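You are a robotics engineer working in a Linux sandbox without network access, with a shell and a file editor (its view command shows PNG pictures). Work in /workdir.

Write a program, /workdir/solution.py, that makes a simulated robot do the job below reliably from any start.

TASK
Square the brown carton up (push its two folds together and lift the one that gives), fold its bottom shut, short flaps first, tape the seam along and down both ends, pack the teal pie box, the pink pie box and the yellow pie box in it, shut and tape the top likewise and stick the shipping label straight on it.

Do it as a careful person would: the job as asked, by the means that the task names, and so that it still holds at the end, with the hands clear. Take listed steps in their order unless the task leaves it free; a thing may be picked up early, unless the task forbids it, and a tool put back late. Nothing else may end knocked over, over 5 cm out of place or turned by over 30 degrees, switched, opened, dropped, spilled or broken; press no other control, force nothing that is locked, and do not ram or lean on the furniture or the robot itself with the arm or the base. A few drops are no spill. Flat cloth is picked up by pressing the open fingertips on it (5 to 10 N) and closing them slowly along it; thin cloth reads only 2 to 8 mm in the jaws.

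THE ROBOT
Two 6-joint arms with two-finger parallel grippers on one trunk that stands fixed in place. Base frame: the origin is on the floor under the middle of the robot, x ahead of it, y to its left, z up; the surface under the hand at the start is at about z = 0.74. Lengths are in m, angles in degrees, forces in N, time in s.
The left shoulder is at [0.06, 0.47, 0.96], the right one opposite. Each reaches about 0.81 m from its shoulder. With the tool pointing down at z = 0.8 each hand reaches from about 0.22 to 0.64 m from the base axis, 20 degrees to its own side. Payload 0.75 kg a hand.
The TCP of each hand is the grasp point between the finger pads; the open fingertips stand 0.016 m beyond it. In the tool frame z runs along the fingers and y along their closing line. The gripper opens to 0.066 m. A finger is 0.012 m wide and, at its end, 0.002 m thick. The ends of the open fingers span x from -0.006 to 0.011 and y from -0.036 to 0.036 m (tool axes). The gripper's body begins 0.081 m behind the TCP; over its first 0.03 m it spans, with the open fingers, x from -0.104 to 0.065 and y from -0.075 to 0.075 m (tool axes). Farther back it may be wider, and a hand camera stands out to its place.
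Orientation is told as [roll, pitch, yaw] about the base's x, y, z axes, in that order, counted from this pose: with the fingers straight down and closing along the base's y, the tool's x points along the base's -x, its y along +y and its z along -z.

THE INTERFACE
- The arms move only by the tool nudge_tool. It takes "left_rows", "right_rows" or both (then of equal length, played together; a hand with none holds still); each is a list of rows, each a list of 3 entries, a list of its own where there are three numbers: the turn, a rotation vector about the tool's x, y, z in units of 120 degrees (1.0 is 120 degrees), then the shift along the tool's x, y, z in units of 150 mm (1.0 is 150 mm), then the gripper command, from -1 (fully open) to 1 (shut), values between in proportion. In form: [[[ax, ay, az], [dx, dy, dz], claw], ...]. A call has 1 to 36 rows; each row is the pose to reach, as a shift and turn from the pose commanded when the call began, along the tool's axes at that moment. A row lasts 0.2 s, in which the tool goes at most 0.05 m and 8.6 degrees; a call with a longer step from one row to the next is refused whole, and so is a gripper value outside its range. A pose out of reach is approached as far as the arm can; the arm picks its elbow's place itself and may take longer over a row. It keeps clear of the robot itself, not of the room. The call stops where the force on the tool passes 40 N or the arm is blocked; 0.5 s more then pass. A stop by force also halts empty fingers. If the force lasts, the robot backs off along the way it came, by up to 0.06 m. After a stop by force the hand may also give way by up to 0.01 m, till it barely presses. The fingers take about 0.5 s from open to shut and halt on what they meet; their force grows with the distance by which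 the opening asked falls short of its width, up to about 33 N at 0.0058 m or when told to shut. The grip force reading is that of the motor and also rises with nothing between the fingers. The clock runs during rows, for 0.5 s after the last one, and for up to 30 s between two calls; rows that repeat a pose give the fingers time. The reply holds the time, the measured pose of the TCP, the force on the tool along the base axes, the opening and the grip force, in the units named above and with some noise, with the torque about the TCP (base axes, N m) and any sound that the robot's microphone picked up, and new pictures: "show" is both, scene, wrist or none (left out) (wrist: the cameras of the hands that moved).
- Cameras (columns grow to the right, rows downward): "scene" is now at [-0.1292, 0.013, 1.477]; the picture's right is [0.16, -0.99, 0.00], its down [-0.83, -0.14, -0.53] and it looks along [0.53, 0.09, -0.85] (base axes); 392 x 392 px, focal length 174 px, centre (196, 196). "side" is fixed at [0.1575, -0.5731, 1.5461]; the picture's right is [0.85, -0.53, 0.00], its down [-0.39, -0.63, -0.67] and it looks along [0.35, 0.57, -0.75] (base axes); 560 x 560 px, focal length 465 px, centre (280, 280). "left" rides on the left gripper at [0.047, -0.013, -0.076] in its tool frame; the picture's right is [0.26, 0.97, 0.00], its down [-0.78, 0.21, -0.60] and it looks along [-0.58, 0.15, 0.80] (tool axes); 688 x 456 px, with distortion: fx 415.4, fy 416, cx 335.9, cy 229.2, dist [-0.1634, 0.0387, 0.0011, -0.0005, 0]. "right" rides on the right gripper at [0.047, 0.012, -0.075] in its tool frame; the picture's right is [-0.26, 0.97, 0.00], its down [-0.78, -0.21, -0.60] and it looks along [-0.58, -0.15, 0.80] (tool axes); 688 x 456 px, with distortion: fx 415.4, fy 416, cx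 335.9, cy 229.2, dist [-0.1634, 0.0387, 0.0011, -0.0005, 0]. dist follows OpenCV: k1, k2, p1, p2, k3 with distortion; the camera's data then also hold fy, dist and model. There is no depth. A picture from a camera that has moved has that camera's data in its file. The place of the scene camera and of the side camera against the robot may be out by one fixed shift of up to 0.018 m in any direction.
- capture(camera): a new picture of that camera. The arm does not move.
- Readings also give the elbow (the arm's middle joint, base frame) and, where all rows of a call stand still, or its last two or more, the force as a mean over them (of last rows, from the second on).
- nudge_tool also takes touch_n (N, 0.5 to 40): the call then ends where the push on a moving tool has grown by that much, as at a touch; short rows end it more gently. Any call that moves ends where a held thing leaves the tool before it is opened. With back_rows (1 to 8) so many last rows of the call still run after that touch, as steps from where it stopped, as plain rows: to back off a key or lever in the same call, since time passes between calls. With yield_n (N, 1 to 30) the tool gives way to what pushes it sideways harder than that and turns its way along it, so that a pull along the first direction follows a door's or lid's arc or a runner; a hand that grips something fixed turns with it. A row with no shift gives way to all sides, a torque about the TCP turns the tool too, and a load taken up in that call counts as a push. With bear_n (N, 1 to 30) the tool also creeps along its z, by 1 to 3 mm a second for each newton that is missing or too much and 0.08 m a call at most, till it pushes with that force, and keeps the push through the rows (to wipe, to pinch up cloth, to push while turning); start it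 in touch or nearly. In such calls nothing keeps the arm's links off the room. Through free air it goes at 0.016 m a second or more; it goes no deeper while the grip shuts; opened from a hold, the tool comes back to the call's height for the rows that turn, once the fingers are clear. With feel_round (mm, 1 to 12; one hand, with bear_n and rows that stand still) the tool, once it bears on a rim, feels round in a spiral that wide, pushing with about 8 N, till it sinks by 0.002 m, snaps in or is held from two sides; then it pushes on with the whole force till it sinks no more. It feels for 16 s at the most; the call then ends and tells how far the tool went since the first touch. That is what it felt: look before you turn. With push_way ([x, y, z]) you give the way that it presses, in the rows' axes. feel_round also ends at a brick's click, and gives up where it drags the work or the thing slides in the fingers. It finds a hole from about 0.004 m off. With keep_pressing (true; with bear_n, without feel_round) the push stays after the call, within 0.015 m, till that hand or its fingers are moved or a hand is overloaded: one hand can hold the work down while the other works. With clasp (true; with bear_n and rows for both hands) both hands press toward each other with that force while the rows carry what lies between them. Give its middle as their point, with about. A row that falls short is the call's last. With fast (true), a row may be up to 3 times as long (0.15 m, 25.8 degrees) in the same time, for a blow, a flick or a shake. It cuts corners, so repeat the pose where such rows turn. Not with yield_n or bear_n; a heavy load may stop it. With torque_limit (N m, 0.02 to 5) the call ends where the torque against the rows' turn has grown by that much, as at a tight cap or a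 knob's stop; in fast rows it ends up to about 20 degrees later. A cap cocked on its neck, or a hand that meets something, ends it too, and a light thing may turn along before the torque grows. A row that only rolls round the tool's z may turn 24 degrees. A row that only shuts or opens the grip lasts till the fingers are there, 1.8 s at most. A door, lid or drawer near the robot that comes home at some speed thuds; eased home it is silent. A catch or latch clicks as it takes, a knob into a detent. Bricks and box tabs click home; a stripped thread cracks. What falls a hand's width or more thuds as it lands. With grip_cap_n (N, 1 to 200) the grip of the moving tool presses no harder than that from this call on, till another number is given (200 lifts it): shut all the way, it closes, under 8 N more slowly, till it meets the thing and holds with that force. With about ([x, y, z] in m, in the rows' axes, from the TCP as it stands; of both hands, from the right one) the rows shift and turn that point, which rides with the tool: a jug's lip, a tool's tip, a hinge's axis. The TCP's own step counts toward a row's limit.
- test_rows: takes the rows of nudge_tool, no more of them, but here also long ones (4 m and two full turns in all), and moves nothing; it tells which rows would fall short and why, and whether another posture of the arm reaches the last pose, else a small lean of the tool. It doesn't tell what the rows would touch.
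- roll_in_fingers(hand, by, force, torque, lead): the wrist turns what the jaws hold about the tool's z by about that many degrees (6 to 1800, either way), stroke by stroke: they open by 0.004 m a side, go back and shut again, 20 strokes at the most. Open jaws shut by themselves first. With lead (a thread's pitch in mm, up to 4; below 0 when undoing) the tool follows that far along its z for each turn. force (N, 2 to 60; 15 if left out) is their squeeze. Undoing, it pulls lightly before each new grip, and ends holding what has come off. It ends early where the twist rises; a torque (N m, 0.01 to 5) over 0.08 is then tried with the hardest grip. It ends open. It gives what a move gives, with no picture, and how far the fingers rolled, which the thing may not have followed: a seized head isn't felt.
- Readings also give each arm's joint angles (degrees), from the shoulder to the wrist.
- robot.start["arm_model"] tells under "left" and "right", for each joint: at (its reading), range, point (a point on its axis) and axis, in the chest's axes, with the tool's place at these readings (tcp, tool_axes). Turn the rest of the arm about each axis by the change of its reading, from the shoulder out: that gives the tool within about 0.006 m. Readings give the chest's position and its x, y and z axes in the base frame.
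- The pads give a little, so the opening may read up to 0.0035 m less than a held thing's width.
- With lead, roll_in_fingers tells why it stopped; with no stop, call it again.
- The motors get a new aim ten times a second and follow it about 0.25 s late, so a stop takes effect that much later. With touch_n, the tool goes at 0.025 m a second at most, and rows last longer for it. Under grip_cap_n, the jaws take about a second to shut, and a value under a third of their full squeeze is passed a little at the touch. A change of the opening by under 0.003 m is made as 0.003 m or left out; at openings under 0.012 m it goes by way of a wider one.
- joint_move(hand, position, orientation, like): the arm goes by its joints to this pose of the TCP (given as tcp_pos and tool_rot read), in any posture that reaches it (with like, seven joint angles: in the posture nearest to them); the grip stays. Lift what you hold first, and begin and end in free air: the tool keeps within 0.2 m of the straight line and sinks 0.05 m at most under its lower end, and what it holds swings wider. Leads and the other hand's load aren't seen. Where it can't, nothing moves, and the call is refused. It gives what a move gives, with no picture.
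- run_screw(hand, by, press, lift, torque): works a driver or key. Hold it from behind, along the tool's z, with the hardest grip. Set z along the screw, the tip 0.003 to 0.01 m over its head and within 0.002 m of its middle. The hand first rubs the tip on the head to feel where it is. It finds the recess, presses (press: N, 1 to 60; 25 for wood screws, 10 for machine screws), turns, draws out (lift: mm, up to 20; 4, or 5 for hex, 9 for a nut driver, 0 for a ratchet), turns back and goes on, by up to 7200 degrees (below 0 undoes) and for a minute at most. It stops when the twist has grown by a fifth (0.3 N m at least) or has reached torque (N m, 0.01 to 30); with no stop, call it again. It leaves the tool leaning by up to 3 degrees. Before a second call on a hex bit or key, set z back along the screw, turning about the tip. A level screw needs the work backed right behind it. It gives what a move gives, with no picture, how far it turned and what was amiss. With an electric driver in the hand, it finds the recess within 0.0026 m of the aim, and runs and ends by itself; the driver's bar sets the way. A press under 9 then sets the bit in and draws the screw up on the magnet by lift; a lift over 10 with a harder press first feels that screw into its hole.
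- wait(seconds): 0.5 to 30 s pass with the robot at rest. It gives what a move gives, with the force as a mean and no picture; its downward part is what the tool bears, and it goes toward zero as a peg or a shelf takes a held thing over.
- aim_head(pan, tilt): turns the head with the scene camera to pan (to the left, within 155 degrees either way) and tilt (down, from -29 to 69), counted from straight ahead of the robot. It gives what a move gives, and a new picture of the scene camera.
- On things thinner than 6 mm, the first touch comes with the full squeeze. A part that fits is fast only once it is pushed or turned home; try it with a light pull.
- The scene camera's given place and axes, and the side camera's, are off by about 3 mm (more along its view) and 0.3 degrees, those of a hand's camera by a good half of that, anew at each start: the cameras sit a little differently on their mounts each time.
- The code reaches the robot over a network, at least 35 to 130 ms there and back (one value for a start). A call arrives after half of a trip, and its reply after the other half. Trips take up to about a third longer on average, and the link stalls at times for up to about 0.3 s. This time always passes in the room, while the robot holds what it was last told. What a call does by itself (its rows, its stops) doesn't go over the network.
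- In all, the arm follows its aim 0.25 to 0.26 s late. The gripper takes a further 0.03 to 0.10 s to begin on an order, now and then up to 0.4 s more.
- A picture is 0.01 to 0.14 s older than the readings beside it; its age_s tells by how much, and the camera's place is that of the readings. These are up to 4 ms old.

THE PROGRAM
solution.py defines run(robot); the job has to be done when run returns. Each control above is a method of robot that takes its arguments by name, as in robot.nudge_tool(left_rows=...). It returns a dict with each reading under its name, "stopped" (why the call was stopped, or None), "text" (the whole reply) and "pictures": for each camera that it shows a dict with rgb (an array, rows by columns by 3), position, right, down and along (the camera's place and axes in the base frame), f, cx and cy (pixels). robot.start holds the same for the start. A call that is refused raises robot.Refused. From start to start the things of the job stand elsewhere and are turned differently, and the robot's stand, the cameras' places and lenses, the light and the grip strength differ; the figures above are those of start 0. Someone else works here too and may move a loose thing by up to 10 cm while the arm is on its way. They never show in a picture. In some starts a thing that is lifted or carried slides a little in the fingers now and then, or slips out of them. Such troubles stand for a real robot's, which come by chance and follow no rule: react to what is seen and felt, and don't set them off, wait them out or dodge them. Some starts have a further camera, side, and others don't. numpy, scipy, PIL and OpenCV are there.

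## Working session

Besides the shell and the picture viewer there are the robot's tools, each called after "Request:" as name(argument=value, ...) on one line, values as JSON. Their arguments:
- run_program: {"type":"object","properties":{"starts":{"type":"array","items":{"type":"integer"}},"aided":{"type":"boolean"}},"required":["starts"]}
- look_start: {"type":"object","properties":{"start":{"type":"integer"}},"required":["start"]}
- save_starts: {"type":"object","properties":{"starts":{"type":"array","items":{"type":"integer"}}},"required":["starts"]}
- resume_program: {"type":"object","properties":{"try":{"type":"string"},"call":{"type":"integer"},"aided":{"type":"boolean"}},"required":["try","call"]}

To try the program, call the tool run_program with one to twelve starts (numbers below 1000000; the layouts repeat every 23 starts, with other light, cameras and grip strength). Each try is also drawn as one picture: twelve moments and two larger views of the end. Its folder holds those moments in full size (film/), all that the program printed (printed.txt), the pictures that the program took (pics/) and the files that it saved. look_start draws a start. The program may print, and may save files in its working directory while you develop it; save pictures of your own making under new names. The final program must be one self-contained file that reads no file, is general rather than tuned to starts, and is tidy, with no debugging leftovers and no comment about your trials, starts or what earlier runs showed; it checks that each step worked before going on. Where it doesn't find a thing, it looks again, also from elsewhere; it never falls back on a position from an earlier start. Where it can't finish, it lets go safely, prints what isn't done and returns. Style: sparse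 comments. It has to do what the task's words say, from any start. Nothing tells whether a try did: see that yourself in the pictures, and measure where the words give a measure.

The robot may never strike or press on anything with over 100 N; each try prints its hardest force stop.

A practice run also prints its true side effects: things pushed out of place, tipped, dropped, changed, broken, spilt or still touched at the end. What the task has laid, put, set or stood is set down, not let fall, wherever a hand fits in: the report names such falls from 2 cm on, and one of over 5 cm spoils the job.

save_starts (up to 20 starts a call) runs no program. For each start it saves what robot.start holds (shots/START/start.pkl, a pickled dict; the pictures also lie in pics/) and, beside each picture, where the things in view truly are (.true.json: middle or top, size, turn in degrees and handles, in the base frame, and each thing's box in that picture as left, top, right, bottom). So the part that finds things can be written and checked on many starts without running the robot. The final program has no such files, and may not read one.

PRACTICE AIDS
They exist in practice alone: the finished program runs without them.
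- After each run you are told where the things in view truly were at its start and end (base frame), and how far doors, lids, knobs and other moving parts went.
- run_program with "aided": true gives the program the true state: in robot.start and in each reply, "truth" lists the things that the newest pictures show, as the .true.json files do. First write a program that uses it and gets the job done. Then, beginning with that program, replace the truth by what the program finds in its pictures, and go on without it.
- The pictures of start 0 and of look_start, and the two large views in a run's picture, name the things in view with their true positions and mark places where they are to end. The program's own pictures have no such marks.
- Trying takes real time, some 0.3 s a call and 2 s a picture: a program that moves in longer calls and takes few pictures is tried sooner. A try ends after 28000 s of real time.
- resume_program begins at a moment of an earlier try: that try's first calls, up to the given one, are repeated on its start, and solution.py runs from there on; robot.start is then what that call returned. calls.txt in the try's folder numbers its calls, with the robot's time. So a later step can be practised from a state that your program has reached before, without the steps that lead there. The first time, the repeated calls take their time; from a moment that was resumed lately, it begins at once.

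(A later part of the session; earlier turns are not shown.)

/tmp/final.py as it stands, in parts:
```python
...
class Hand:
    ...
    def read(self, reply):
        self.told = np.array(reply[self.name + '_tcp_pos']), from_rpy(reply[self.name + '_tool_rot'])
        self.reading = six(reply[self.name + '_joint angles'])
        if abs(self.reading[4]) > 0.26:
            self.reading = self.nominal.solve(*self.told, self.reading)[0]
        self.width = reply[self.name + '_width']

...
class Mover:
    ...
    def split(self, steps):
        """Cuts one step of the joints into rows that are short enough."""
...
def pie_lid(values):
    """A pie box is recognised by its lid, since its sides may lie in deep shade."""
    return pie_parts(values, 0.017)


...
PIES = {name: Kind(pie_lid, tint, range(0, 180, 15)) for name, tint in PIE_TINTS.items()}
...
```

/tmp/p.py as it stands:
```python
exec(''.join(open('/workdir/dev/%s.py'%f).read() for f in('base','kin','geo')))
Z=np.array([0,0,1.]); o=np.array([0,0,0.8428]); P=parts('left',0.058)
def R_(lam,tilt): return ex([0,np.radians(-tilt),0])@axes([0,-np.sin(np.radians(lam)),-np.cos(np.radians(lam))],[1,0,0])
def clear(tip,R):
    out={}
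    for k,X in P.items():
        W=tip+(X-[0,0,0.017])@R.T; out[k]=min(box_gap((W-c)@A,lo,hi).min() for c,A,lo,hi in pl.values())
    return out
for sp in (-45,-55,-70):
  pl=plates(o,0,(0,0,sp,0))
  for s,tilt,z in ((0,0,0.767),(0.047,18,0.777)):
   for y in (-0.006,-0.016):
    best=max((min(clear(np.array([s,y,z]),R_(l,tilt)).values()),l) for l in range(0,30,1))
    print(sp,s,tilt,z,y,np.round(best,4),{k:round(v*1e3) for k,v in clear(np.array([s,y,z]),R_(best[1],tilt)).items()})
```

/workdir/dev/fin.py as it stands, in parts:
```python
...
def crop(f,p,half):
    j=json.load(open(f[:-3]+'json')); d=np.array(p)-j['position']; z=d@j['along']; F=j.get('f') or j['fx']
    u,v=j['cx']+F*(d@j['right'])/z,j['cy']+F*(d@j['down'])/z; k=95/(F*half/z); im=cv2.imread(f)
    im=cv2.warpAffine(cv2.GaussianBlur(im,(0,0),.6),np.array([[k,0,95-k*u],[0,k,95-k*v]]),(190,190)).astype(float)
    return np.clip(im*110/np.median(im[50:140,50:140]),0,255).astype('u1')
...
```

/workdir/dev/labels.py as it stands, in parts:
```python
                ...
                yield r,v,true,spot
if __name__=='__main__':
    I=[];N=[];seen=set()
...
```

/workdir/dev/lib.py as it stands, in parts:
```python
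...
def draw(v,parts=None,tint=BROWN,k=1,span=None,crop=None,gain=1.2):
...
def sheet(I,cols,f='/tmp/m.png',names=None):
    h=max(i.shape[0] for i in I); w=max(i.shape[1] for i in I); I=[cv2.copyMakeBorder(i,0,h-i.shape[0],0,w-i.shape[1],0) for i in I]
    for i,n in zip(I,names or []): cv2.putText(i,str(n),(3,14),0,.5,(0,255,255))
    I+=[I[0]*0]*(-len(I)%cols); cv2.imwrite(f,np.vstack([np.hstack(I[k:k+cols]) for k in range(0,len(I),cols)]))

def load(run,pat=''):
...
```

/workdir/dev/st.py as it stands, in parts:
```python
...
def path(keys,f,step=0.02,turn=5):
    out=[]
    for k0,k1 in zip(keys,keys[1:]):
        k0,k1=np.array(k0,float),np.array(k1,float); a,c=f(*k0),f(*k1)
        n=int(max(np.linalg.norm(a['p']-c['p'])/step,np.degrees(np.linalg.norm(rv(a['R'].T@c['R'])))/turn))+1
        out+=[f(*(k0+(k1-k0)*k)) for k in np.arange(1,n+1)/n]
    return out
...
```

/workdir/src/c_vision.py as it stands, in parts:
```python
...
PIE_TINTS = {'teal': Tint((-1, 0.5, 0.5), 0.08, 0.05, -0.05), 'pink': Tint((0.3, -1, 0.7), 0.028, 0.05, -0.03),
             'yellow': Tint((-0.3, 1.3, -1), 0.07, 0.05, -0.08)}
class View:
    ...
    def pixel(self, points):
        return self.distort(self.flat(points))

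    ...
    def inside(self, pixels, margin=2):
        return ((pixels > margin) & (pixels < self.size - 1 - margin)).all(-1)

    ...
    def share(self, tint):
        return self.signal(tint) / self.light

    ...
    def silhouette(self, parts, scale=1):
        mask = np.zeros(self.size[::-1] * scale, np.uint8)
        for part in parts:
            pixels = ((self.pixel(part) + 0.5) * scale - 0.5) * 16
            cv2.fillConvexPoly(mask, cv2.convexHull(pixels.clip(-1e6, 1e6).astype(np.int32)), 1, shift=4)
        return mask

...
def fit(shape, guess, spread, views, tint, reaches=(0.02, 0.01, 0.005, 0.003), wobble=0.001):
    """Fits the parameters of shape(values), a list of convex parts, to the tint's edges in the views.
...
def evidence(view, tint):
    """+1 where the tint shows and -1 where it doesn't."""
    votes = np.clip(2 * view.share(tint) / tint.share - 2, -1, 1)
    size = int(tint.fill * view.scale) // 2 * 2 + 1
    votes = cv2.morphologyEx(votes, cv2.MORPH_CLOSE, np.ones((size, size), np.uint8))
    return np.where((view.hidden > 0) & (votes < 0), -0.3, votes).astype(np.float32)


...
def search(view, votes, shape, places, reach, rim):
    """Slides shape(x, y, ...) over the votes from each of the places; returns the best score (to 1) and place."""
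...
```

View /tmp/m.png

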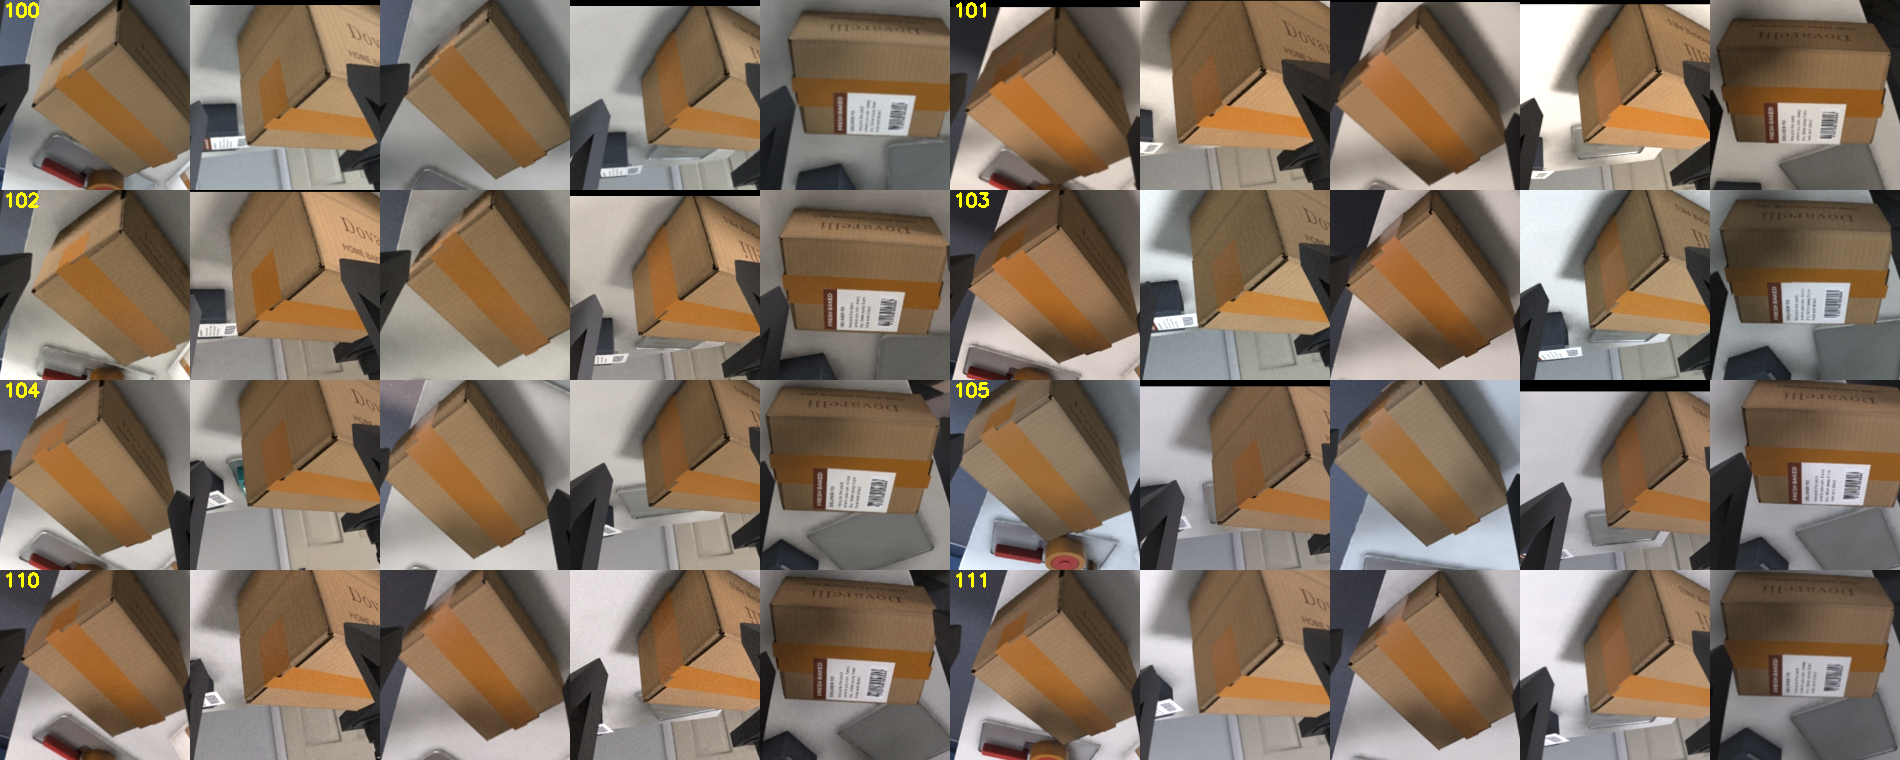

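```bash
cd /workdir; sed -n '/def open_for_packing/,$p' src/k_pack.py | head -150; grep -n -i "pie" src/e_things.py src/c_vision.py; sed -n '/^def find(/,/^def /p;/^class Kind/,/^def /p' src/*.py
```

```text
def open_for_packing(bot):
    """Turns the carton across, and bends its right long flap outward to make room for the gripper."""
    find_pies(bot)
    goal = packing_place(bot)
    for _ in range(3):
        bot.carton = bot.carton.facing(0)
        if near_to(bot.carton, goal, (0.012, 0.012, 7)):
            break
        via = [(goal[0] + 0.01, min(goal[1], -0.1), 0)] if abs(bot.carton.yaw) > 15 else []
        slide(bot, goal, partial(flap_pinch, side=1, along=-0.078), via)
    carton = bot.carton
    if carton.flaps[FAR] > -33:
        bend_flap(bot, -97, -50)
        need(bot.carton.flaps[FAR] <= -33, 'the flap did not stay open')
    if bot.carton.flaps[LEFT] > 6:
        raise_short(bot)
        need(bot.carton.flaps[LEFT] <= 8, 'a short flap leans into the carton')


def raise_short(bot):
    """The right hand holds the far flap while the left one pushes the left short flap back upright."""
    carton = bot.carton

    def push(angle, gap=0.0, force=0.0):
        edge, normal = flap_axes(carton.a, angle)
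        spot = carton.at(LONG / 2, -0.01, -0.004) + edge * 0.05 - normal * (0.004 + gap)
        return tip(spot, leaning(30, carton.yaw - 20, True), 0, normal * force)

    pinch(bot, 'right', flap_pinch(carton, 1, along=-0.078))
    start = push(carton.flaps[LEFT], 0.022)
    bot.travel('left', start.back(0.06).up(0.02), [start, push(-25)])
    bot.go(step=0.015, left=start)
    bot.follow(left=[push(angle, force=2) for angle in np.linspace(carton.flaps[LEFT], -24, 12)],
               right=[bot.right.aim.pushing(-carton.a * force - 2 * Z) for force in (0, 0.7, 1.4, 2)])
    bot.go(step=0.01, left=push(0, 0.02), right=bot.right.aim.pushing())
    bot.carton = carton.with_flaps(left=0)
    bot.withdraw(left=ZERO)
    let_go(bot, 'right')
    look(bot, *HANDS)


def bend_flap(bot, to, rest):
    """The left hand holds the near flap while the right one bends the far flap to an angle and back to its rest."""
    carton = bot.carton
    angles = [(carton.flaps[FAR],), (to,), (rest,)]
    path = sweep_of(lambda angle: flap_pinch(carton, 1, angle, -0.078), angles)
    pinch(bot, 'right', flap_pinch(carton, 1, along=-0.078), path)
    pinch(bot, 'left', flap_pinch(carton, -1, along=0.05, lean=-15), check=False)
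    bot.follow(right=path, left=[bot.left.aim.pushing(-2 * Z)])
    bot.carton = carton.with_flaps(far=rest)
    for name in HANDS:
        let_go(bot, name)
    look(bot, *HANDS)


def pie_hold(centre, yaw, tilt=0.0, lean=7, w=0.0):
    """The jaws across a pie box, the camera toward yaw; tilt turns the box about its length."""
    axes = about(heading(yaw), tilt)
    return tip(centre + axes @ (0.003 * Z - 0.003 * heading(yaw)), axes @ leaning(lean, yaw + 180, True), w)


def holds_pie(bot):
    return bot.left.w == 0 and 0.042 < bot.left.width < 0.052


def sight_pie(bot, colour):
    """Looks at a pie box from close above, and returns the heading of the camera that suits taking it."""
    for _ in range(3):
        place = bot.pies[colour]
        centre = np.r_[place[:2], PIE_LEVEL]

        def merit(yaw):
            aim = pie_hold(centre, yaw, w=0.066)
            free = clearance(bot.left.balls(bot.left.posture(aim)), bot.obstacles('table', 'feeder', *PIES))
            return min(free, 0.012) + 0.1 * min(bot.left.ease([aim]), 0.2) - abs(nearest(yaw, 90) - 90) / 1e5

        yaw = max((place[2], place[2] + 180), key=merit)
        above = pie_hold(centre + 0.12 * Z + 0.04 * heading(yaw), yaw, lean=-8, w=0.066)
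        bot.travel('left', above, [pie_hold(centre, yaw)])
        if colour not in note_pies(bot, place, 0.16):
            find_pies(bot)
        elif norm(bot.pies[colour][:2] - place[:2]) < 0.02:
            return yaw
    raise Trouble('the %s pie box was not seen from close by' % colour)


def round_pie(bot, colour, toward):
    """The open fingers on either side of a pie box, set off and tilted as far as its neighbours require."""
    place = bot.pies[colour]
    centre, yaw = np.r_[place[:2], PIE_LEVEL], nearest(place[2], toward, 180)
    loose = [bot.things[name][0] for name in PIES if name in bot.things]
    firm = bot.obstacles('table', *PIES) + bot.things[colour]

    def grasp(tilt, shift, w):
        return pie_hold(centre + heading(yaw + 90) * shift, yaw, tilt, w=w)

    def merit(how):
        points = gripper_points(grasp(*how))
        return min(clearance((points + 0.013 * Z, 0), loose), clearance((points, 0), firm)) - abs(how[0]) / 1e4

    return grasp(*max(product(range(-15, 16, 5), np.linspace(-0.008, 0.008, 9), (0.054, 0.06, 0.066)), key=merit))


def take_pie(bot, colour):
    toward = sight_pie(bot, colour)
    bot.go(hold=1, left=round_pie(bot, colour, toward).up(0.04).opened(0.066))
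    closer = fit(pie_lid, bot.pies[colour], (0.004, 0.004, 2), [bot.view('left')], PIE_TINTS[colour], (0.005, 0.003, 0.002))
    need(closer.match > 0.4, 'the %s pie box has been moved' % colour)
    bot.pies[colour], bot.things[colour] = closer.values, pie_parts(closer.values)
    aim = round_pie(bot, colour, toward)
    bot.go(hold=1, left=aim.back(0.026))
    bot.settle('left', tries=2)
    bot.go(step=0.008, hold=1, left=aim)
    bot.settle('left', within=0.002, tries=2, limit=0.008)
    bot.grip('left', 0, 5, grip_cap_n=6)
    need(holds_pie(bot), 'the fingers missed the %s pie box' % colour)
    bot.left.carry(1.0, (bot.things.pop(colour)[0] - aim.p) @ aim.R)
    return bot.left.aim


def in_carton(carton, along, far, height, tilt, lean, w=0.0):
    """The left hand's aim for a pie box whose middle is at that height over the table."""
    centre = carton.at(along, far) * [1, 1, 0] + Z * (TABLE + height)
    return pie_hold(centre, carton.yaw + 90, tilt, lean, w)


def way_in(along, height, tilt):
    return [(0, -0.1, 0.215, 0, 18), (0, -0.005, 0.215, 0, 18), (0, 0.004, 0.19, 0, 16), (along, 0.005, 0.12, tilt, 7),
            (along, 0.005, height, tilt, 7)]


def part_pies(bot):
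    """Pushes the two boxes in the carton toward its ends."""
    inside, way = partial(in_carton, bot.carton), way_in(-0.004, 0.022, 0)
    bot.travel('left', inside(*way[1]), [inside(*key) for key in way[1:]])
    still_there(bot)
    bot.follow(left=sweep_of(inside, way[1:]))
    bot.settle('left', within=0.003)
    bot.follow(left=[inside(*way[-1], w) for w in np.linspace(0.02, 0.066, 7)])
    for along in (0.013, -0.013, 0):
        bot.go(step=0.005, hold=1, left=inside(along, *way[-1][1:], 0.066))
    bot.follow(left=sweep_of(partial(inside, w=0.04), way[::-1]))


def pack_pie(bot, colour):
    along, height, tilt = ((0.05, 0.0335, -18), (-0.05, 0.0335, 18), (0, 0.0225, 0))[len(bot.packed)]
    inside, way = partial(in_carton, bot.carton), way_in(along, height + 0.02, tilt)
    taken = take_pie(bot, colour)
    try:
        bot.go(step=0.012, left=taken.up(0.04))
src/e_things.py:3:GUN_LEVEL, PIE_LEVEL, LABEL_LEVEL = TABLE + 0.033, TABLE + 0.022, TABLE + 0.075
src/e_things.py:23:def pie_parts(values, bottom=-0.018):
src/e_things.py:24:    return [block(np.r_[values[:2], PIE_LEVEL], level(values[2]), (-0.059, 0.059), (-0.024, 0.024), (bottom, 0.018))]
src/e_things.py:27:def pie_lid(values):
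src/e_things.py:28:    """A pie box is recognised by its lid, since its sides may lie in deep shade."""
src/e_things.py:29:    return pie_parts(values, 0.017)
src/e_things.py:65:PIES = {name: Kind(pie_lid, tint, range(0, 180, 15)) for name, tint in PIE_TINTS.items()}
src/c_vision.py:18:PIE_TINTS = {'teal': Tint((-1, 0.5, 0.5), 0.08, 0.05, -0.05), 'pink': Tint((0.3, -1, 0.7), 0.028, 0.05, -0.03),
class Kind:
    """What a thing looks like: shape(x, y, yaw), its tint, its yaws and how well its outline has to match."""
    shape: object
    tint: Tint
    yaws: range
    match: float = 0.33


FLAT = Kind(lambda values: Lying(*values, 2).parts(), BROWN, range(-175, 0, 8))
GUN = Kind(lying_gun, BROWN, range(-60, 61, 10))
LABEL = Kind(label_parts, WHITE, range(-50, 51, 10), 0.6)
PIES = {name: Kind(pie_lid, tint, range(0, 180, 15)) for name, tint in PIE_TINTS.items()}


def confirm(view, kind, place):
def find(view, kind, middle, reach, ignore=()):
    """Searches the table within reach of a point, but not the parts to be ignored; returns (x, y, yaw) or None."""
    top = np.concatenate(kind.shape(ZERO))[:, 2].max()
    region = block(np.r_[middle[:2], 0], np.eye(3), (-reach, reach), (-reach, reach), (TABLE, top))
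    inside = view.silhouette([region]) > view.silhouette(view.ahead(ignore))
    votes = np.where(inside, evidence(view, kind.tint), -1).astype(np.float32)
    place = middle
    for limit in (reach, 0.02):
        score, place = search(view, votes, kind.shape, [(*place[:2], yaw) for yaw in kind.yaws], limit, 0.006)
    return confirm(view, kind, place) if score > 0.5 else None


def label_on_feeder(view, middle):
```

```bash
cd /workdir && sed -n '/^def pack_pie(/,$p' src/k_pack.py; sed -n '/^def confirm/,/^def /p' src/e_things.py; python3 - <<'E'
import glob,cv2,json,numpy as np
I=[]
for r in ('099_start102','099_start104'):
    L=[l.split() for l in open('/workdir/runs/%s/calls.txt'%r)]
    P=sorted(glob.glob('/workdir/runs/%s/pics/*.png'%r),key=lambda f:int(f.split('/')[-1].split('_')[0]))
    C=[l for l in L if l[-1] in('capture','aim_head')]
    print(len(P),len(C)); P=P[len(P)-len(C):]
    for f,c in zip(P,C):
        if 'left' in f and 660<float(c[1])<900:
            im=cv2.resize(cv2.imread(f),(172,114),interpolation=cv2.INTER_AREA); cv2.putText(im,f.split('/')[-1][:3],(2,12),0,.45,(0,255,255),1); I.append(im)
    I+=[I[0]*0]*(-len(I)%9)
cv2.imwrite('/tmp/m.png',np.vstack([np.hstack(I[i:i+9]) for i in range(0,len(I),9)]))
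E
```

```text
def pack_pie(bot, colour):
    along, height, tilt = ((0.05, 0.0335, -18), (-0.05, 0.0335, 18), (0, 0.0225, 0))[len(bot.packed)]
    inside, way = partial(in_carton, bot.carton), way_in(along, height + 0.02, tilt)
    taken = take_pie(bot, colour)
    try:
        bot.go(step=0.012, left=taken.up(0.04))
        bot.go(left=taken.up(0.17))
        still_there(bot)
        bot.travel('left', inside(*way[0]), [inside(*key) for key in way])
        bot.follow(left=sweep_of(inside, way[:4]))
        bot.settle('left')
        bot.go(step=0.02, left=inside(*way[4]))
        bot.settle('left')
        bot.go(step=0.007, hold=1, left=inside(along, 0.005, height, tilt, 7))
        need(holds_pie(bot), 'the %s pie box slipped out of the fingers' % colour)
    except Trouble:
        put_pie_back(bot, taken)
        raise
    bot.left.carry()
    bot.grip('left', 0.057)
    bot.follow(left=sweep_of(partial(inside, w=0.057), way[::-1]))


def put_pie_back(bot, taken):
    hand = bot.left
    bot.go(step=0.02, left=hand.aim.up(max(0, TABLE + 0.22 - hand.tip[2])))
    if holds_pie(bot):
        bot.go(left=taken.up(0.2))
        bot.go(left=taken.up(0.03))
        bot.go(step=0.007, hold=1, left=taken.up(0.002))


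def look_inside(bot):
    views, carton = look(bot, *HANDS)[1:], bot.carton
    floor = block(carton.at(0, 0, -HEIGHT), (carton.a, carton.far, Z), (-0.1, 0.1), (-0.07, 0.07), (0, 0.05))
    bot.packed = [colour for colour, tint in PIE_TINTS.items() if sum(view.area(tint, [floor]) for view in views) > 1.5e-4]


def pack_pies(bot):
    for _ in range(5):
        look_inside(bot)
        if len(bot.packed) == len(PIES):
            return
        open_for_packing(bot)
        if len(bot.packed) == 2:
            part_pies(bot)
        pack_pie(bot, next(colour for colour in PIES if colour not in bot.packed))
    raise Trouble('the pie boxes are not all in the carton')


def ready_top(bot):
    """Bends the opened flap back, and turns the carton to where it is shut."""
    carton = bot.carton.facing(0)
    if min(carton.flaps[FAR], carton.flaps[NEAR]) < -25:
        look(bot, *HANDS)
        bot.carton = bot.carton.facing(0)
        bend_flap(bot, 17, -6)
    bot.carton = bot.carton.facing(WORK[2] - 180)
    if not near_to(bot.carton, (*WORK[:2], WORK[2] - 180), (0.03, 0.03, 12)):
        slide(bot, (*WORK[:2], WORK[2] - 180), partial(flap_pinch, side=1), [(bot.carton.x + 0.015, -0.1, bot.carton.yaw)])
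    bring_to_work(bot)


def confirm(view, kind, place):
    """The thing's exact (x, y, yaw) near a place, or None if its edges don't show there."""
    found = fit(kind.shape, place, [0.02, 0.02, 8], [view], kind.tint, (0.012, 0.006, 0.003, 0.002))
    shown = view.inside(view.pixel(np.concatenate(kind.shape(found.values)))).mean()
    return found.values if found.match > kind.match and shown > 0.7 and (found.doubt < [0.004, 0.004, 3]).all() else None


def find(view, kind, middle, reach, ignore=()):
158 154
169 165
```

View /tmp/m.png

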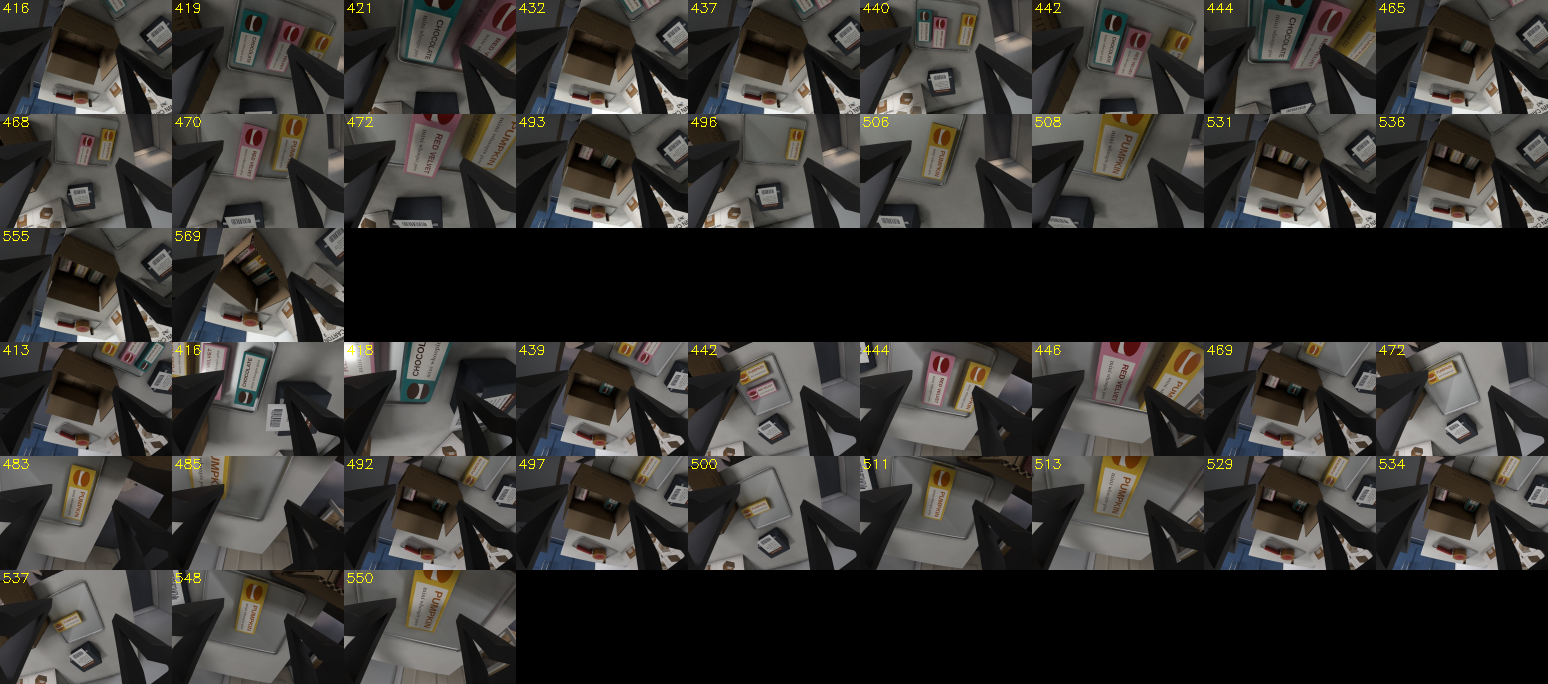

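```bash
cd /workdir && python3 - <<'E'
import sys; sys.argv=['','099_start101']
exec(open('/workdir/dev/fin.py').read().replace('95','190').replace('(190,190)','(380,380)').replace('50:140','100:280'))
print([P[i].split('/')[-1] for i in T],zs)
I=[]
for i in T[:1]+T[2:3]:
    z=.915 if i in hi else .842; I+=[crop(P[i-2],(.35,-.08,z-.015),.1),crop(P[i],(.49,-.165,z-.02),.08)]
cv2.imwrite('/tmp/m.png',np.hstack(I))
E
sed -n 488,504p runs/099_start104/calls.txt | tr '\n' ';'; grep -l "tape is not complete" runs/0[89]*/printed.txt; grep -c "taped True" runs/08[5-9]*/log.txt runs/09[01]*/log.txt | awk -F: '{s+=$2}END{print s}'
```

```text
['360_right.png', '680_right.png', '692_right.png', '767_right.png'] [1.0212, 0.9462, 0.9465, 0.9472]
488 842.0 s joint_move;489 843.0 s nudge_tool;490 843.8 s joint_move;491 843.9 s capture;492 844.0 s capture;493 844.1 s capture;494 845.8 s nudge_tool;495 846.8 s nudge_tool;496 846.9 s capture;497 847.0 s capture;498 847.1 s capture;499 849.9 s nudge_tool;500 850.0 s capture;501 855.1 s nudge_tool;502 855.2 s capture;503 858.1 s nudge_tool;504 860.3 s nudge_tool;runs/080_start10/printed.txt
runs/080_start3/printed.txt
runs/080_start4/printed.txt
runs/080_start6/printed.txt
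runs/080_start7/printed.txt
runs/080_start9/printed.txt
runs/081_start10/printed.txt
runs/081_start3/printed.txt
runs/081_start9/printed.txt
runs/083_start4/printed.txt
runs/083_start9/printed.txt
runs/091_start14/printed.txt
runs/099_start101/printed.txt
47
```

View /tmp/m.png

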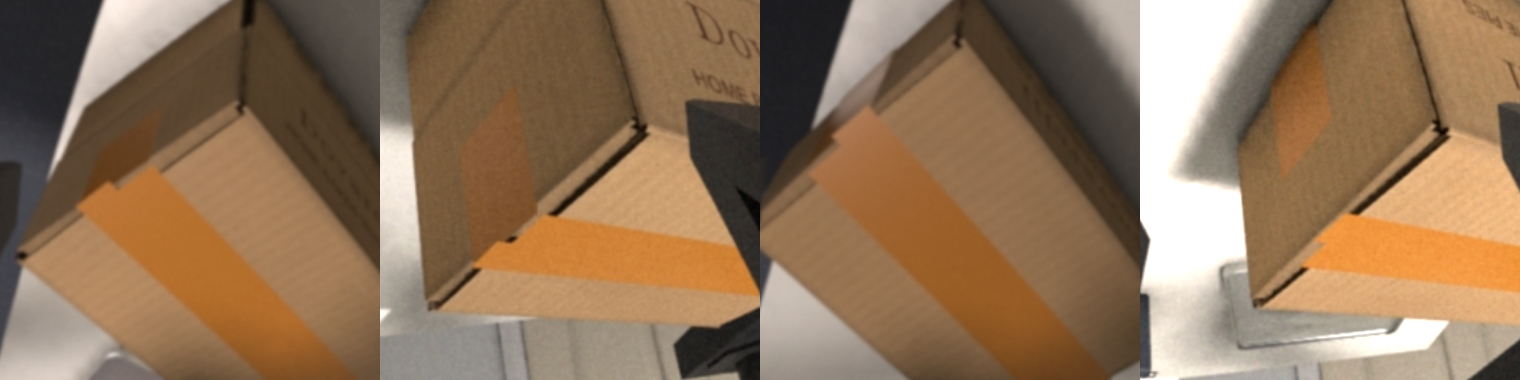

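```bash
cd /workdir && cat dev/p.py; for s in 2 14 6; do echo == $s; grep -E "DROP|PIES|TROUBLE" runs/091_start$s/log.txt | cut -c1-190 | head -12; done; python3 - <<'E'
exec(open('/workdir/dev/lib.py').read())
I=[];N=[]
for s,ks in ((2,(-3,-2)),(14,(-3,-2)),(6,(-1,))):
    r='091_start%d'%s; F=sorted(glob.glob('/workdir/runs/%s/v/*left.pkl'%r))
    for k in ks:
        v=load(r,F[k].split('/')[-1][:5])[0]; I.append(cv2.resize(draw(v),None,fx=.7,fy=.7)); N.append('%d '%s+v.file[:4])
sheet(I,3,names=N)
E
```

```text
PLAN = dict(row=None, n=0, drops=0, guns=0); _send2 = Mover.send; _take2 = take_pie; _ffg = find_fallen_gun; _rec = recover_gun; _tg2 = take_gun; _att = attempt
def take_pie(bot, colour):
    r = _take2(bot, colour); PLAN['n'] += 1
    if MODE == 'pie' and PLAN['n'] % 3: PLAN['row'] = int(RNG.integers(5, 26))
    return r
def take_gun(bot):
    _tg2(bot)
    if MODE == 'gun':
        PLAN['guns'] += 1; PLAN['row'] = int(RNG.integers(1, 14))
        if PLAN['guns'] > 4: raise Stop
def send(s, rows, options):
    name = 'left' if MODE == 'pie' else 'right'
    if PLAN['row'] is None or name not in rows[0] or DRY: return _send2(s, rows, options)
    if PLAN['row'] >= len(rows): PLAN['row'] -= len(rows); return _send2(s, rows, options)
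    k = PLAN['row']; PLAN['row'] = None; w = 0.054 if MODE == 'pie' else 0.036
    rows = rows[:k] + [{name: (*r[name][:2], w)} for r in (rows[k:k + 2] + rows[-1:])[:2]]
    with suppress(Trouble): _send2(s, rows, options)
    with suppress(Trouble): _send2(s, [{name: (*s.hands[name].sent, 0)}] * 2, {})
    for h in s.hands.values(): h.halt()
    log('DROP', s.hands[name].now.p); raise Trouble('dropped')
Mover.send = send
_look2 = look
def look(bot, *a, **k):
    try: return _look2(bot, *a, **k)
    finally:
        if MODE == 'pie' and TROUBLES[0] > PLAN['drops'] and PLAN['n']: PLAN['drops'] = TROUBLES[0]; log('PIES', ['%s y%.0f t%d' % ((t['centre'] * 1e3).astype(int), t['yaw'], t['tilt']) for t in TRUTH['pie box']])
def find_fallen_gun(bot):
    TAG[0] = 'recover'; r = None
    try: r = _ffg(bot); return r
    finally: t = TRUTH['red tape gun'][0]; log('FALLEN', r and (r[0], round(r[1]), int(r[2])), '| true', t['centre'], round(t['yaw']), t['tilt'])
def recover_gun(bot):
    _rec(bot); log('RECOVERED')
def attempt(bot, steps): return _att(bot, steps, 12)
def run(robot):
    global RNG, MODE; seed = int(robot.start['left_tcp_pos'][0] * 1e4); RNG = np.random.default_rng(seed); MODE = 'pie'
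    stages(Bot(Spy(robot)), last='pack_pies', troubles=10)
== 2
c390 DROP [0.3685 0.0634 0.9749]
c391 TROUBLE open_for_packing dropped [2360, 2322, 1112, 2696]
c400 PIES ['[392  99 766] y115 t7', '[451 227 762] y88 t0', '[371 229 762] y88 t0']
c430 TROUBLE open_for_packing a hand met something on its way [2360, 2317, 2679, 2283]
c440 PIES ['[393 100 766] y115 t7', '[451 227 762] y88 t0', '[371 229 762] y88 t0']
c462 DROP [0.3716 0.12   1.0146]
c463 TROUBLE open_for_packing dropped [2360, 2322, 1112, 2696]
c472 PIES ['[414 102 771] y148 t82', '[451 227 762] y88 t0', '[371 229 762] y89 t0']
c486 TROUBLE open_for_packing the fingers missed the teal pie box [2360, 2317, 2679, 2285]
c496 PIES ['[415 103 771] y151 t81', '[451 227 762] y88 t0', '[371 229 762] y89 t0']
c511 TROUBLE open_for_packing the fingers missed the teal pie box [2360, 2317, 2679, 2285]
c521 PIES ['[416 104 771] y153 t81', '[451 227 762] y88 t0', '[371 229 762] y89 t0']
== 14
c319 TROUBLE shut_tape the tape is not complete [2146]
c514 DROP [ 0.3559 -0.0403  0.9377]
c515 TROUBLE open_for_packing dropped [2360, 2323, 2696]
c530 PIES ['[341 -51 762] y92 t0', '[408 202 762] y103 t0', '[330 184 762] y103 t0']
c550 DROP [0.3916 0.2158 1.0168]
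c551 TROUBLE open_for_packing dropped [2360, 2322, 1112, 2696]
c560 PIES ['[341 -51 762] y92 t0', '[399 209 762] y102 t0', '[330 184 762] y103 t0']
c625 DROP [0.33   0.1831 0.7945]
c625 TROUBLE open_for_packing dropped [2360, 2330, 2343, 2696]
c634 PIES ['[325 -49 761] y89 t0', '[276 -47 765] y90 t0', '[288 108 766] y81 t10']
c651 TROUBLE open_for_packing the yellow pie box was not found [2357, 2172, 1241]
c658 PIES ['[325 -49 761] y89 t0', '[276 -47 765] y90 t0', '[288 108 766] y81 t10']
== 6
c406 DROP [0.38   0.0079 0.9777]
c407 TROUBLE open_for_packing dropped [2360, 2323, 2696]
c422 PIES ['[383 159 767] y86 t175', '[461 224 762] y-94 t0', '[540 218 762] y-94 t0']
c445 DROP [ 0.3784 -0.0383  0.9634]
c446 TROUBLE open_for_packing dropped [2360, 2323, 2696]
c461 PIES ['[315 -30 799] y-172 t91', '[461 224 762] y-94 t0', '[540 218 762] y-94 t0']
c511 TROUBLE open_for_packing the pink pie box slipped out of the fingers [2360, 2328]
c521 PIES ['[346  22 767] y167 t90', '[463 223 762] y-94 t0', '[526 239 762] y-93 t0']
c562 DROP [0.3799 0.001  0.9776]
c563 TROUBLE open_for_packing dropped [2360, 2323, 2696]
c578 PIES ['[339 -34 767] y-174 t90', '[388 192 766] y121 t170', '[526 240 762] y-93 t0']
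c601 DROP [ 0.3695 -0.0463  0.9375]
```

View /tmp/m.png

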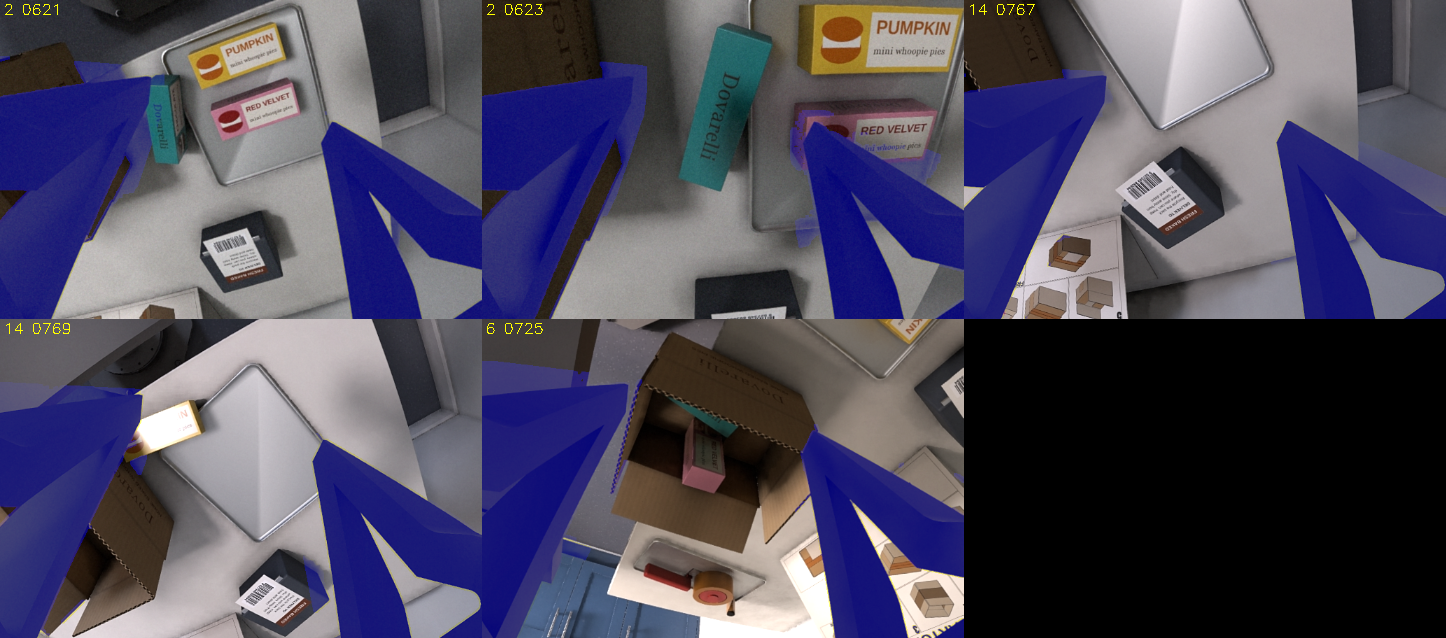

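```bash
cd /workdir && cat dev/lib.py | head -30 | cut -c1-220; sed -n 1,95p src/c_vision.py; python3 - <<'E'
exec(open('/workdir/dev/lib.py').read())
V=[v for k in range(636,652) for v in load('091_start14','%04d_'%k) if v.name=='left']
I=[]
for v in V:
    pl=np.array([.288,.108,81]); P=np.concatenate(pie_lid(pl)); px=v.pixel(P)
    f=fit(pie_lid,pl,[.02,.02,8],[v],PIE_TINTS['yellow'],(0.012,0.006,0.003,0.002))
    votes=evidence(v,PIE_TINTS['yellow']).astype(np.float32)
    print(v.file,v.inside(px).mean(),'m%.2f'%f.match,f.values.round(3),f.doubt.round(3),'score %.2f'%search(v,votes,pie_lid,[pl],.02,.006)[0])
    x,y=np.clip(px.mean(0),[100,100],[588,356]).astype(int); I.append(draw(v)[y-100:y+100,x-100:x+100])
sheet(I,len(I))
E
```

```text
import sys,glob,pickle,os,time
sys.path.insert(0,'/workdir/dev'); from truths import truths
for _f in sorted(glob.glob('/workdir/src/*.py')): exec(compile(open(_f).read(),_f,'exec'))
np.set_printoptions(precision=4,suppress=True,linewidth=200)
def shot(s):
    st=pickle.load(open('/workdir/shots/%d/start.pkl'%s,'rb')); hs=[Hand(h,st) for h in HANDS]; v=View('scene',st['pictures']['scene'])
    sp=[h.spheres() for h in hs]; v.balance(table_white([v]),np.concatenate([a for a,_ in sp]),np.concatenate([r for _,r in sp])); return st,v
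def draw(v,parts=None,tint=BROWN,k=1,span=None,crop=None,gain=1.2):
    im=np.clip(v.rgb[...,::-1]*gain,0,255).astype(np.uint8); im[v.hidden>0.5,0]=120
    im=cv2.resize(im,None,fx=k,fy=k,interpolation=cv2.INTER_CUBIC); P=lambda p:tuple(int(round(((c+0.5)*k-0.5)*16)) for c in p)
    if parts is not None and v.depth(np.concatenate(parts)).min()>0.02:
        sp,n=v.outline(parts)
        if len(sp):
            px=v.pixel(spot_points(np.concatenate(parts),sp)); m,g,o=v.edges(px,n,span or v.blur*1.5,tint)
            for a,b,c,d in zip(px,m,g,o):
                cv2.circle(im,P(a),20,(0,255,0) if c else (0,0,255) if d else (255,255,0),-1,cv2.LINE_AA,4)
                if c: cv2.line(im,P(a),P(b),(255,0,255),1,cv2.LINE_AA,4)
    if crop is not None:
        c=v.pixel(crop[0]); x,y=int(c[0]*k),int(c[1]*k); w,h=crop[1]; im=cv2.copyMakeBorder(im,h,h,w,w,0)[y+h//2:y+h//2+h,x+w//2:x+w//2+w]
    return im
def sheet(I,cols,f='/tmp/m.png',names=None):
    h=max(i.shape[0] for i in I); w=max(i.shape[1] for i in I); I=[cv2.copyMakeBorder(i,0,h-i.shape[0],0,w-i.shape[1],0) for i in I]
    for i,n in zip(I,names or []): cv2.putText(i,str(n),(3,14),0,.5,(0,255,255))
    I+=[I[0]*0]*(-len(I)%cols); cv2.imwrite(f,np.vstack([np.hstack(I[k:k+cols]) for k in range(0,len(I),cols)]))

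def load(run,pat=''):
    V=[]
    for f in sorted(glob.glob('/workdir/runs/%s/v/*%s*.pkl'%(run,pat))):
        d=pickle.load(open(f,'rb')); v=View.__new__(View); v.__dict__.update(d['view']); v.rgb=cv2.imdecode(v.rgb,1); v.hidden=np.zeros(v.rgb.shape[:2],np.float32); v.truth=d['truth']; v.file=os.path.basename(f); v.carto
        if not hasattr(v,'arms'):
# ---------------------------------------------------------------- pictures

@dataclass(frozen=True)
class Tint:
    """A mix of the balanced colours, the share of the brightness from which it counts, and the widest print on it."""
    mix: tuple
    share: float
    fill: float = 0.0
    base: float = 0.0


BROWN = Tint((1, 0, -1), 0.06)
TAPE = Tint((1, -1, 0), 0.018)
RED = Tint((1, -0.5, -0.5), 0.17)
HANDLE = Tint((1, -2, 1), 0.2)
PAPER = Tint((-0.85, 0.15, 1.15), 0.08, 0.012)
WHITE = Tint((1, 1, 1), 0.15, 0.012, -1.5)
PIE_TINTS = {'teal': Tint((-1, 0.5, 0.5), 0.08, 0.05, -0.05), 'pink': Tint((0.3, -1, 0.7), 0.028, 0.05, -0.03),
             'yellow': Tint((-0.3, 1.3, -1), 0.07, 0.05, -0.08)}


class View:
    """One picture and its camera."""

    def __init__(self, name, picture, arms, reading=None):
        self.name, self.arms, self.reading = name, arms, reading
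        self.rgb = picture['rgb']
        u, _, vt = np.linalg.svd(np.column_stack([picture['right'], picture['down'], picture['along']]))
        self.told = self.p, self.R = np.array(picture['position'], float), u @ vt
        self.f = np.array([picture['f'], picture.get('fy', picture['f'])])
        self.middle = np.array([picture['cx'], picture['cy']]) - 0.5
        self.lens = np.zeros(5) if picture.get('dist') is None else np.array(picture['dist'], float)
        self.size = np.array(self.rgb.shape[1::-1])
        self.hidden, self.clutter = np.zeros(self.rgb.shape[:2], np.float32), []
        self.blur = 2.0 if name == 'scene' else 3.0

    def place(self, mount, hand=None):
        """Corrects the camera's pose for its mount and, on a hand, for the arm's calibration."""
        p, R = self.told
        if hand:
            (p0, R0), (p1, R1) = hand.nominal.pose(self.reading), hand.arm.pose(self.reading + hand.offset)
            p, R = p1 + R1 @ R0.T @ (p - p0), R1 @ R0.T @ R
        self.p, self.R = p + R @ mount[:3], R @ rot(mount[3:])

    @property
    def scale(self):
        """Pixels to the metre on the table."""
        return self.f[0] * max(-self.R[2, 2], 0.6) / max(self.p[2] - TABLE - 0.02, 0.1)

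    def distort(self, xy):
        k1, k2, p1, p2, k3 = self.lens
        x, y = xy[..., :1], xy[..., 1:]
        r2 = np.minimum(x * x + y * y, 2.0)
        skew = np.concatenate([2 * p1 * x * y + p2 * (r2 + 2 * x * x), p1 * (r2 + 2 * y * y) + 2 * p2 * x * y], -1)
        return (xy * (1 + r2 * (k1 + r2 * (k2 + r2 * k3))) + skew) * self.f + self.middle

    def depth(self, points):
        return (points - self.p) @ self.R[:, 2]

    def flat(self, points):
        local = (points - self.p) @ self.R
        return local[..., :2] / np.maximum(local[..., 2:], 1e-3)

    def pixel(self, points):
        return self.distort(self.flat(points))

    def on(self, pixels, z):
        """Where the pixels' rays meet the level z."""
        pixels = np.asarray(pixels, float)
        xy = (pixels - self.middle) / self.f
        for _ in range(10):
            xy = xy + (pixels - self.distort(xy)) / self.f
        rays = np.concatenate([xy, np.ones_like(xy[..., :1])], -1) @ self.R.T
        return self.p + rays * ((z - self.p[2]) / rays[..., 2:])

    def inside(self, pixels, margin=2):
        return ((pixels > margin) & (pixels < self.size - 1 - margin)).all(-1)

    def screened(self, points, blocks):
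        """Which of the points lie behind one of the blocks."""
        corners = np.array(blocks)
        inverse = np.linalg.inv(corners[:, [4, 2, 1]] - corners[:, :1])
        start = np.einsum('bi,bij->bj', self.p - corners[:, 0], inverse)
        crossings = np.array([[-start], [1 - start]]) / (np.einsum('ni,bij->nbj', points - self.p, inverse) + 1e-12)
        return (crossings.min(0).max(-1) < crossings.max(0).min(-1).clip(max=0.985)).any(1)

    def table_colours(self):
        pixels = self.pixel(grid(0.33, 0.66, -0.5, 0.35, 0.01) + Z * TABLE).reshape(-1, 2)
        pixels = pixels[self.inside(pixels)].astype(int)
        return self.rgb[pixels[:, 1], pixels[:, 0]]

    def balance(self, white):
        """Scales the table's colour to one and hides what is dark where the arms are."""
        self.colour = cv2.GaussianBlur(self.rgb.astype(np.float32), (0, 0), 0.25 * self.blur) / np.float32(white)
        self.light = self.colour.sum(-1) + 0.1
0638_pack_pies_left.pkl 0.5 m0.63 [ 0.289  0.108 77.51 ] [0.001 0.001 0.792] score -0.13
0641_open_for_packing_left.pkl 1.0 m0.38 [ 0.287  0.108 80.575] [0.001 0.001 0.228] score -0.13
0643_open_for_packing_left.pkl 1.0 m0.53 [ 0.286  0.109 80.549] [0.001 0.001 0.237] score 0.24
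0645_open_for_packing_left.pkl 0.75 m0.75 [ 0.286  0.108 80.555] [0.001 0.001 0.21 ] score 0.19
0647_open_for_packing_left.pkl 0.0 m0.00 [ 0.288  0.108 81.   ] [0.02 0.02 8.  ] score 0.00
0649_open_for_packing_left.pkl 1.0 m0.18 [ 0.281  0.112 72.54 ] [0.002 0.001 1.309] score -0.37
0651_open_for_packing_left.pkl 0.0 m0.00 [ 0.288  0.108 81.   ] [0.02 0.02 8.  ] score 0.00
```

View /tmp/m.png

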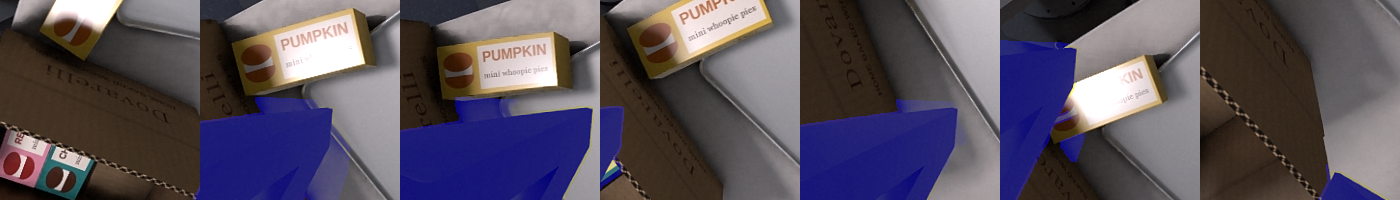

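```bash
cd /workdir && sed -n '95,112p' src/c_vision.py; sed -n '/^def evidence/,/^def [a-r,t-z]/p' src/c_vision.py | head -50; cat > dev/pies.py <<'E'
exec(open('/workdir/dev/lib.py').read())
import re
def cases():
    C=[]
    for d in sorted(glob.glob('/workdir/runs/08*')+glob.glob('/workdir/runs/09[01]*')):
        run=d.split('/')[-1]
        if not os.path.exists(d+'/log.txt'): continue
        F={}
        for m in re.finditer(r'c(\d+) find (teal|pink|yellow) (-?\d+) (-?\d+) (-?[\d.]+) ',open(d+'/log.txt').read()): F.setdefault(int(m[1]),{})[m[2]]=np.array([int(m[3])/1e3,int(m[4])/1e3,float(m[5])])
        for c in list(F)[:1]+list(F)[-2:]:
            v=load(run,'%04d_'%c)
            if v: C.append((run,v[0],F[c]))
    for c in (641,643,645): C.append(('091_start14x',load('091_start14','%04d_'%c)[0],{'yellow':np.array([.286,.108,80.5])}))
    return C
if __name__=='__main__':
    S={k:[] for k in PIES}
    for run,v,F in cases():
        for k,pl in F.items():
            m=v.silhouette(pie_lid(pl))>0; sh=v.share(replace(PIE_TINTS[k],fill=0))
            S[k].append((round(search(v,evidence(v,PIE_TINTS[k]).astype(np.float32),pie_lid,[pl],.01,.006)[0],2),round(float(np.percentile(sh[m],85)),3),run[:3]+'/'+run[9:]+'/'+v.file[1:4]))
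    for k in S: print(k,len(S[k]),np.percentile([s[1] for s in S[k]],(0,5,50)),' '.join('%.2f,%.2f:%s'%s for s in sorted(S[k])[:9]))
E
OMP_NUM_THREADS=1 python3 dev/pies.py
```

```text
        self.light = self.colour.sum(-1) + 0.1
        arms = self.silhouette([part[self.depth(part) > 0.02] for part in self.arms if self.depth(part).max() > 0.03])
        arms = grown(arms, self.f[0] * 0.035) & (self.light < 1.7) & (self.share(BROWN) < 0.08)
        self.hidden = grown(arms, self.blur - 1).astype(np.float32)

    def signal(self, tint):
        return self.colour @ np.float32(tint.mix) + tint.base

    def share(self, tint):
        return self.signal(tint) / self.light

    def stripe(self, tint, spot, normal, across):
        """Whether a spot on a face shows more of the tint than the face does on both sides of it."""
        along = np.cross(normal, across) * np.linspace(-0.003, 0.003, 5)[:, None]
        pixels = self.pixel(spot + along + across * np.array([-0.044, -0.04, -0.01, 0, 0.01, 0.04, 0.044])[:, None, None])
        if unit(self.p - spot) @ normal < 0.15 or not self.inside(pixels).all() or sample(self.hidden, pixels).any():
            return False
        shares = sample(self.share(tint), pixels)
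def evidence(view, tint):
    """+1 where the tint shows and -1 where it doesn't."""
    votes = np.clip(2 * view.share(tint) / tint.share - 2, -1, 1)
    size = int(tint.fill * view.scale) // 2 * 2 + 1
    votes = cv2.morphologyEx(votes, cv2.MORPH_CLOSE, np.ones((size, size), np.uint8))
    return np.where((view.hidden > 0) & (votes < 0), -0.3, votes).astype(np.float32)


def misfit(view, parts, tint):
teal 21 [0.161 0.161 0.184] 0.58,0.26:091/2/621 0.67,0.25:091/2/623 0.82,0.18:091/2/055 0.85,0.18:090/17/055 0.85,0.18:090/17/055 0.85,0.18:089/40/055 0.89,0.16:089/37/055 0.90,0.21:089/50/055 0.91,0.18:090/22/055
pink 20 [0.064 0.065 0.067] 0.91,0.07:091/2/621 0.92,0.07:091/2/055 0.94,0.07:091/6/057 0.94,0.07:089/42/055 0.95,0.06:089/28/055 0.95,0.07:089/50/055 0.95,0.07:090/4/055 0.95,0.07:090/4/055 0.95,0.07:090/17/055
yellow 43 [0.073  0.1018 0.17  ] -0.13,0.07:091/14x/641 0.20,0.09:091/14x/645 0.24,0.10:091/14x/643 0.79,0.16:091/6/712 0.79,0.16:091/6/689 0.83,0.14:091/6/057 0.85,0.16:091/14/612 0.86,0.18:089/50/458 0.87,0.17:089/28/464
```

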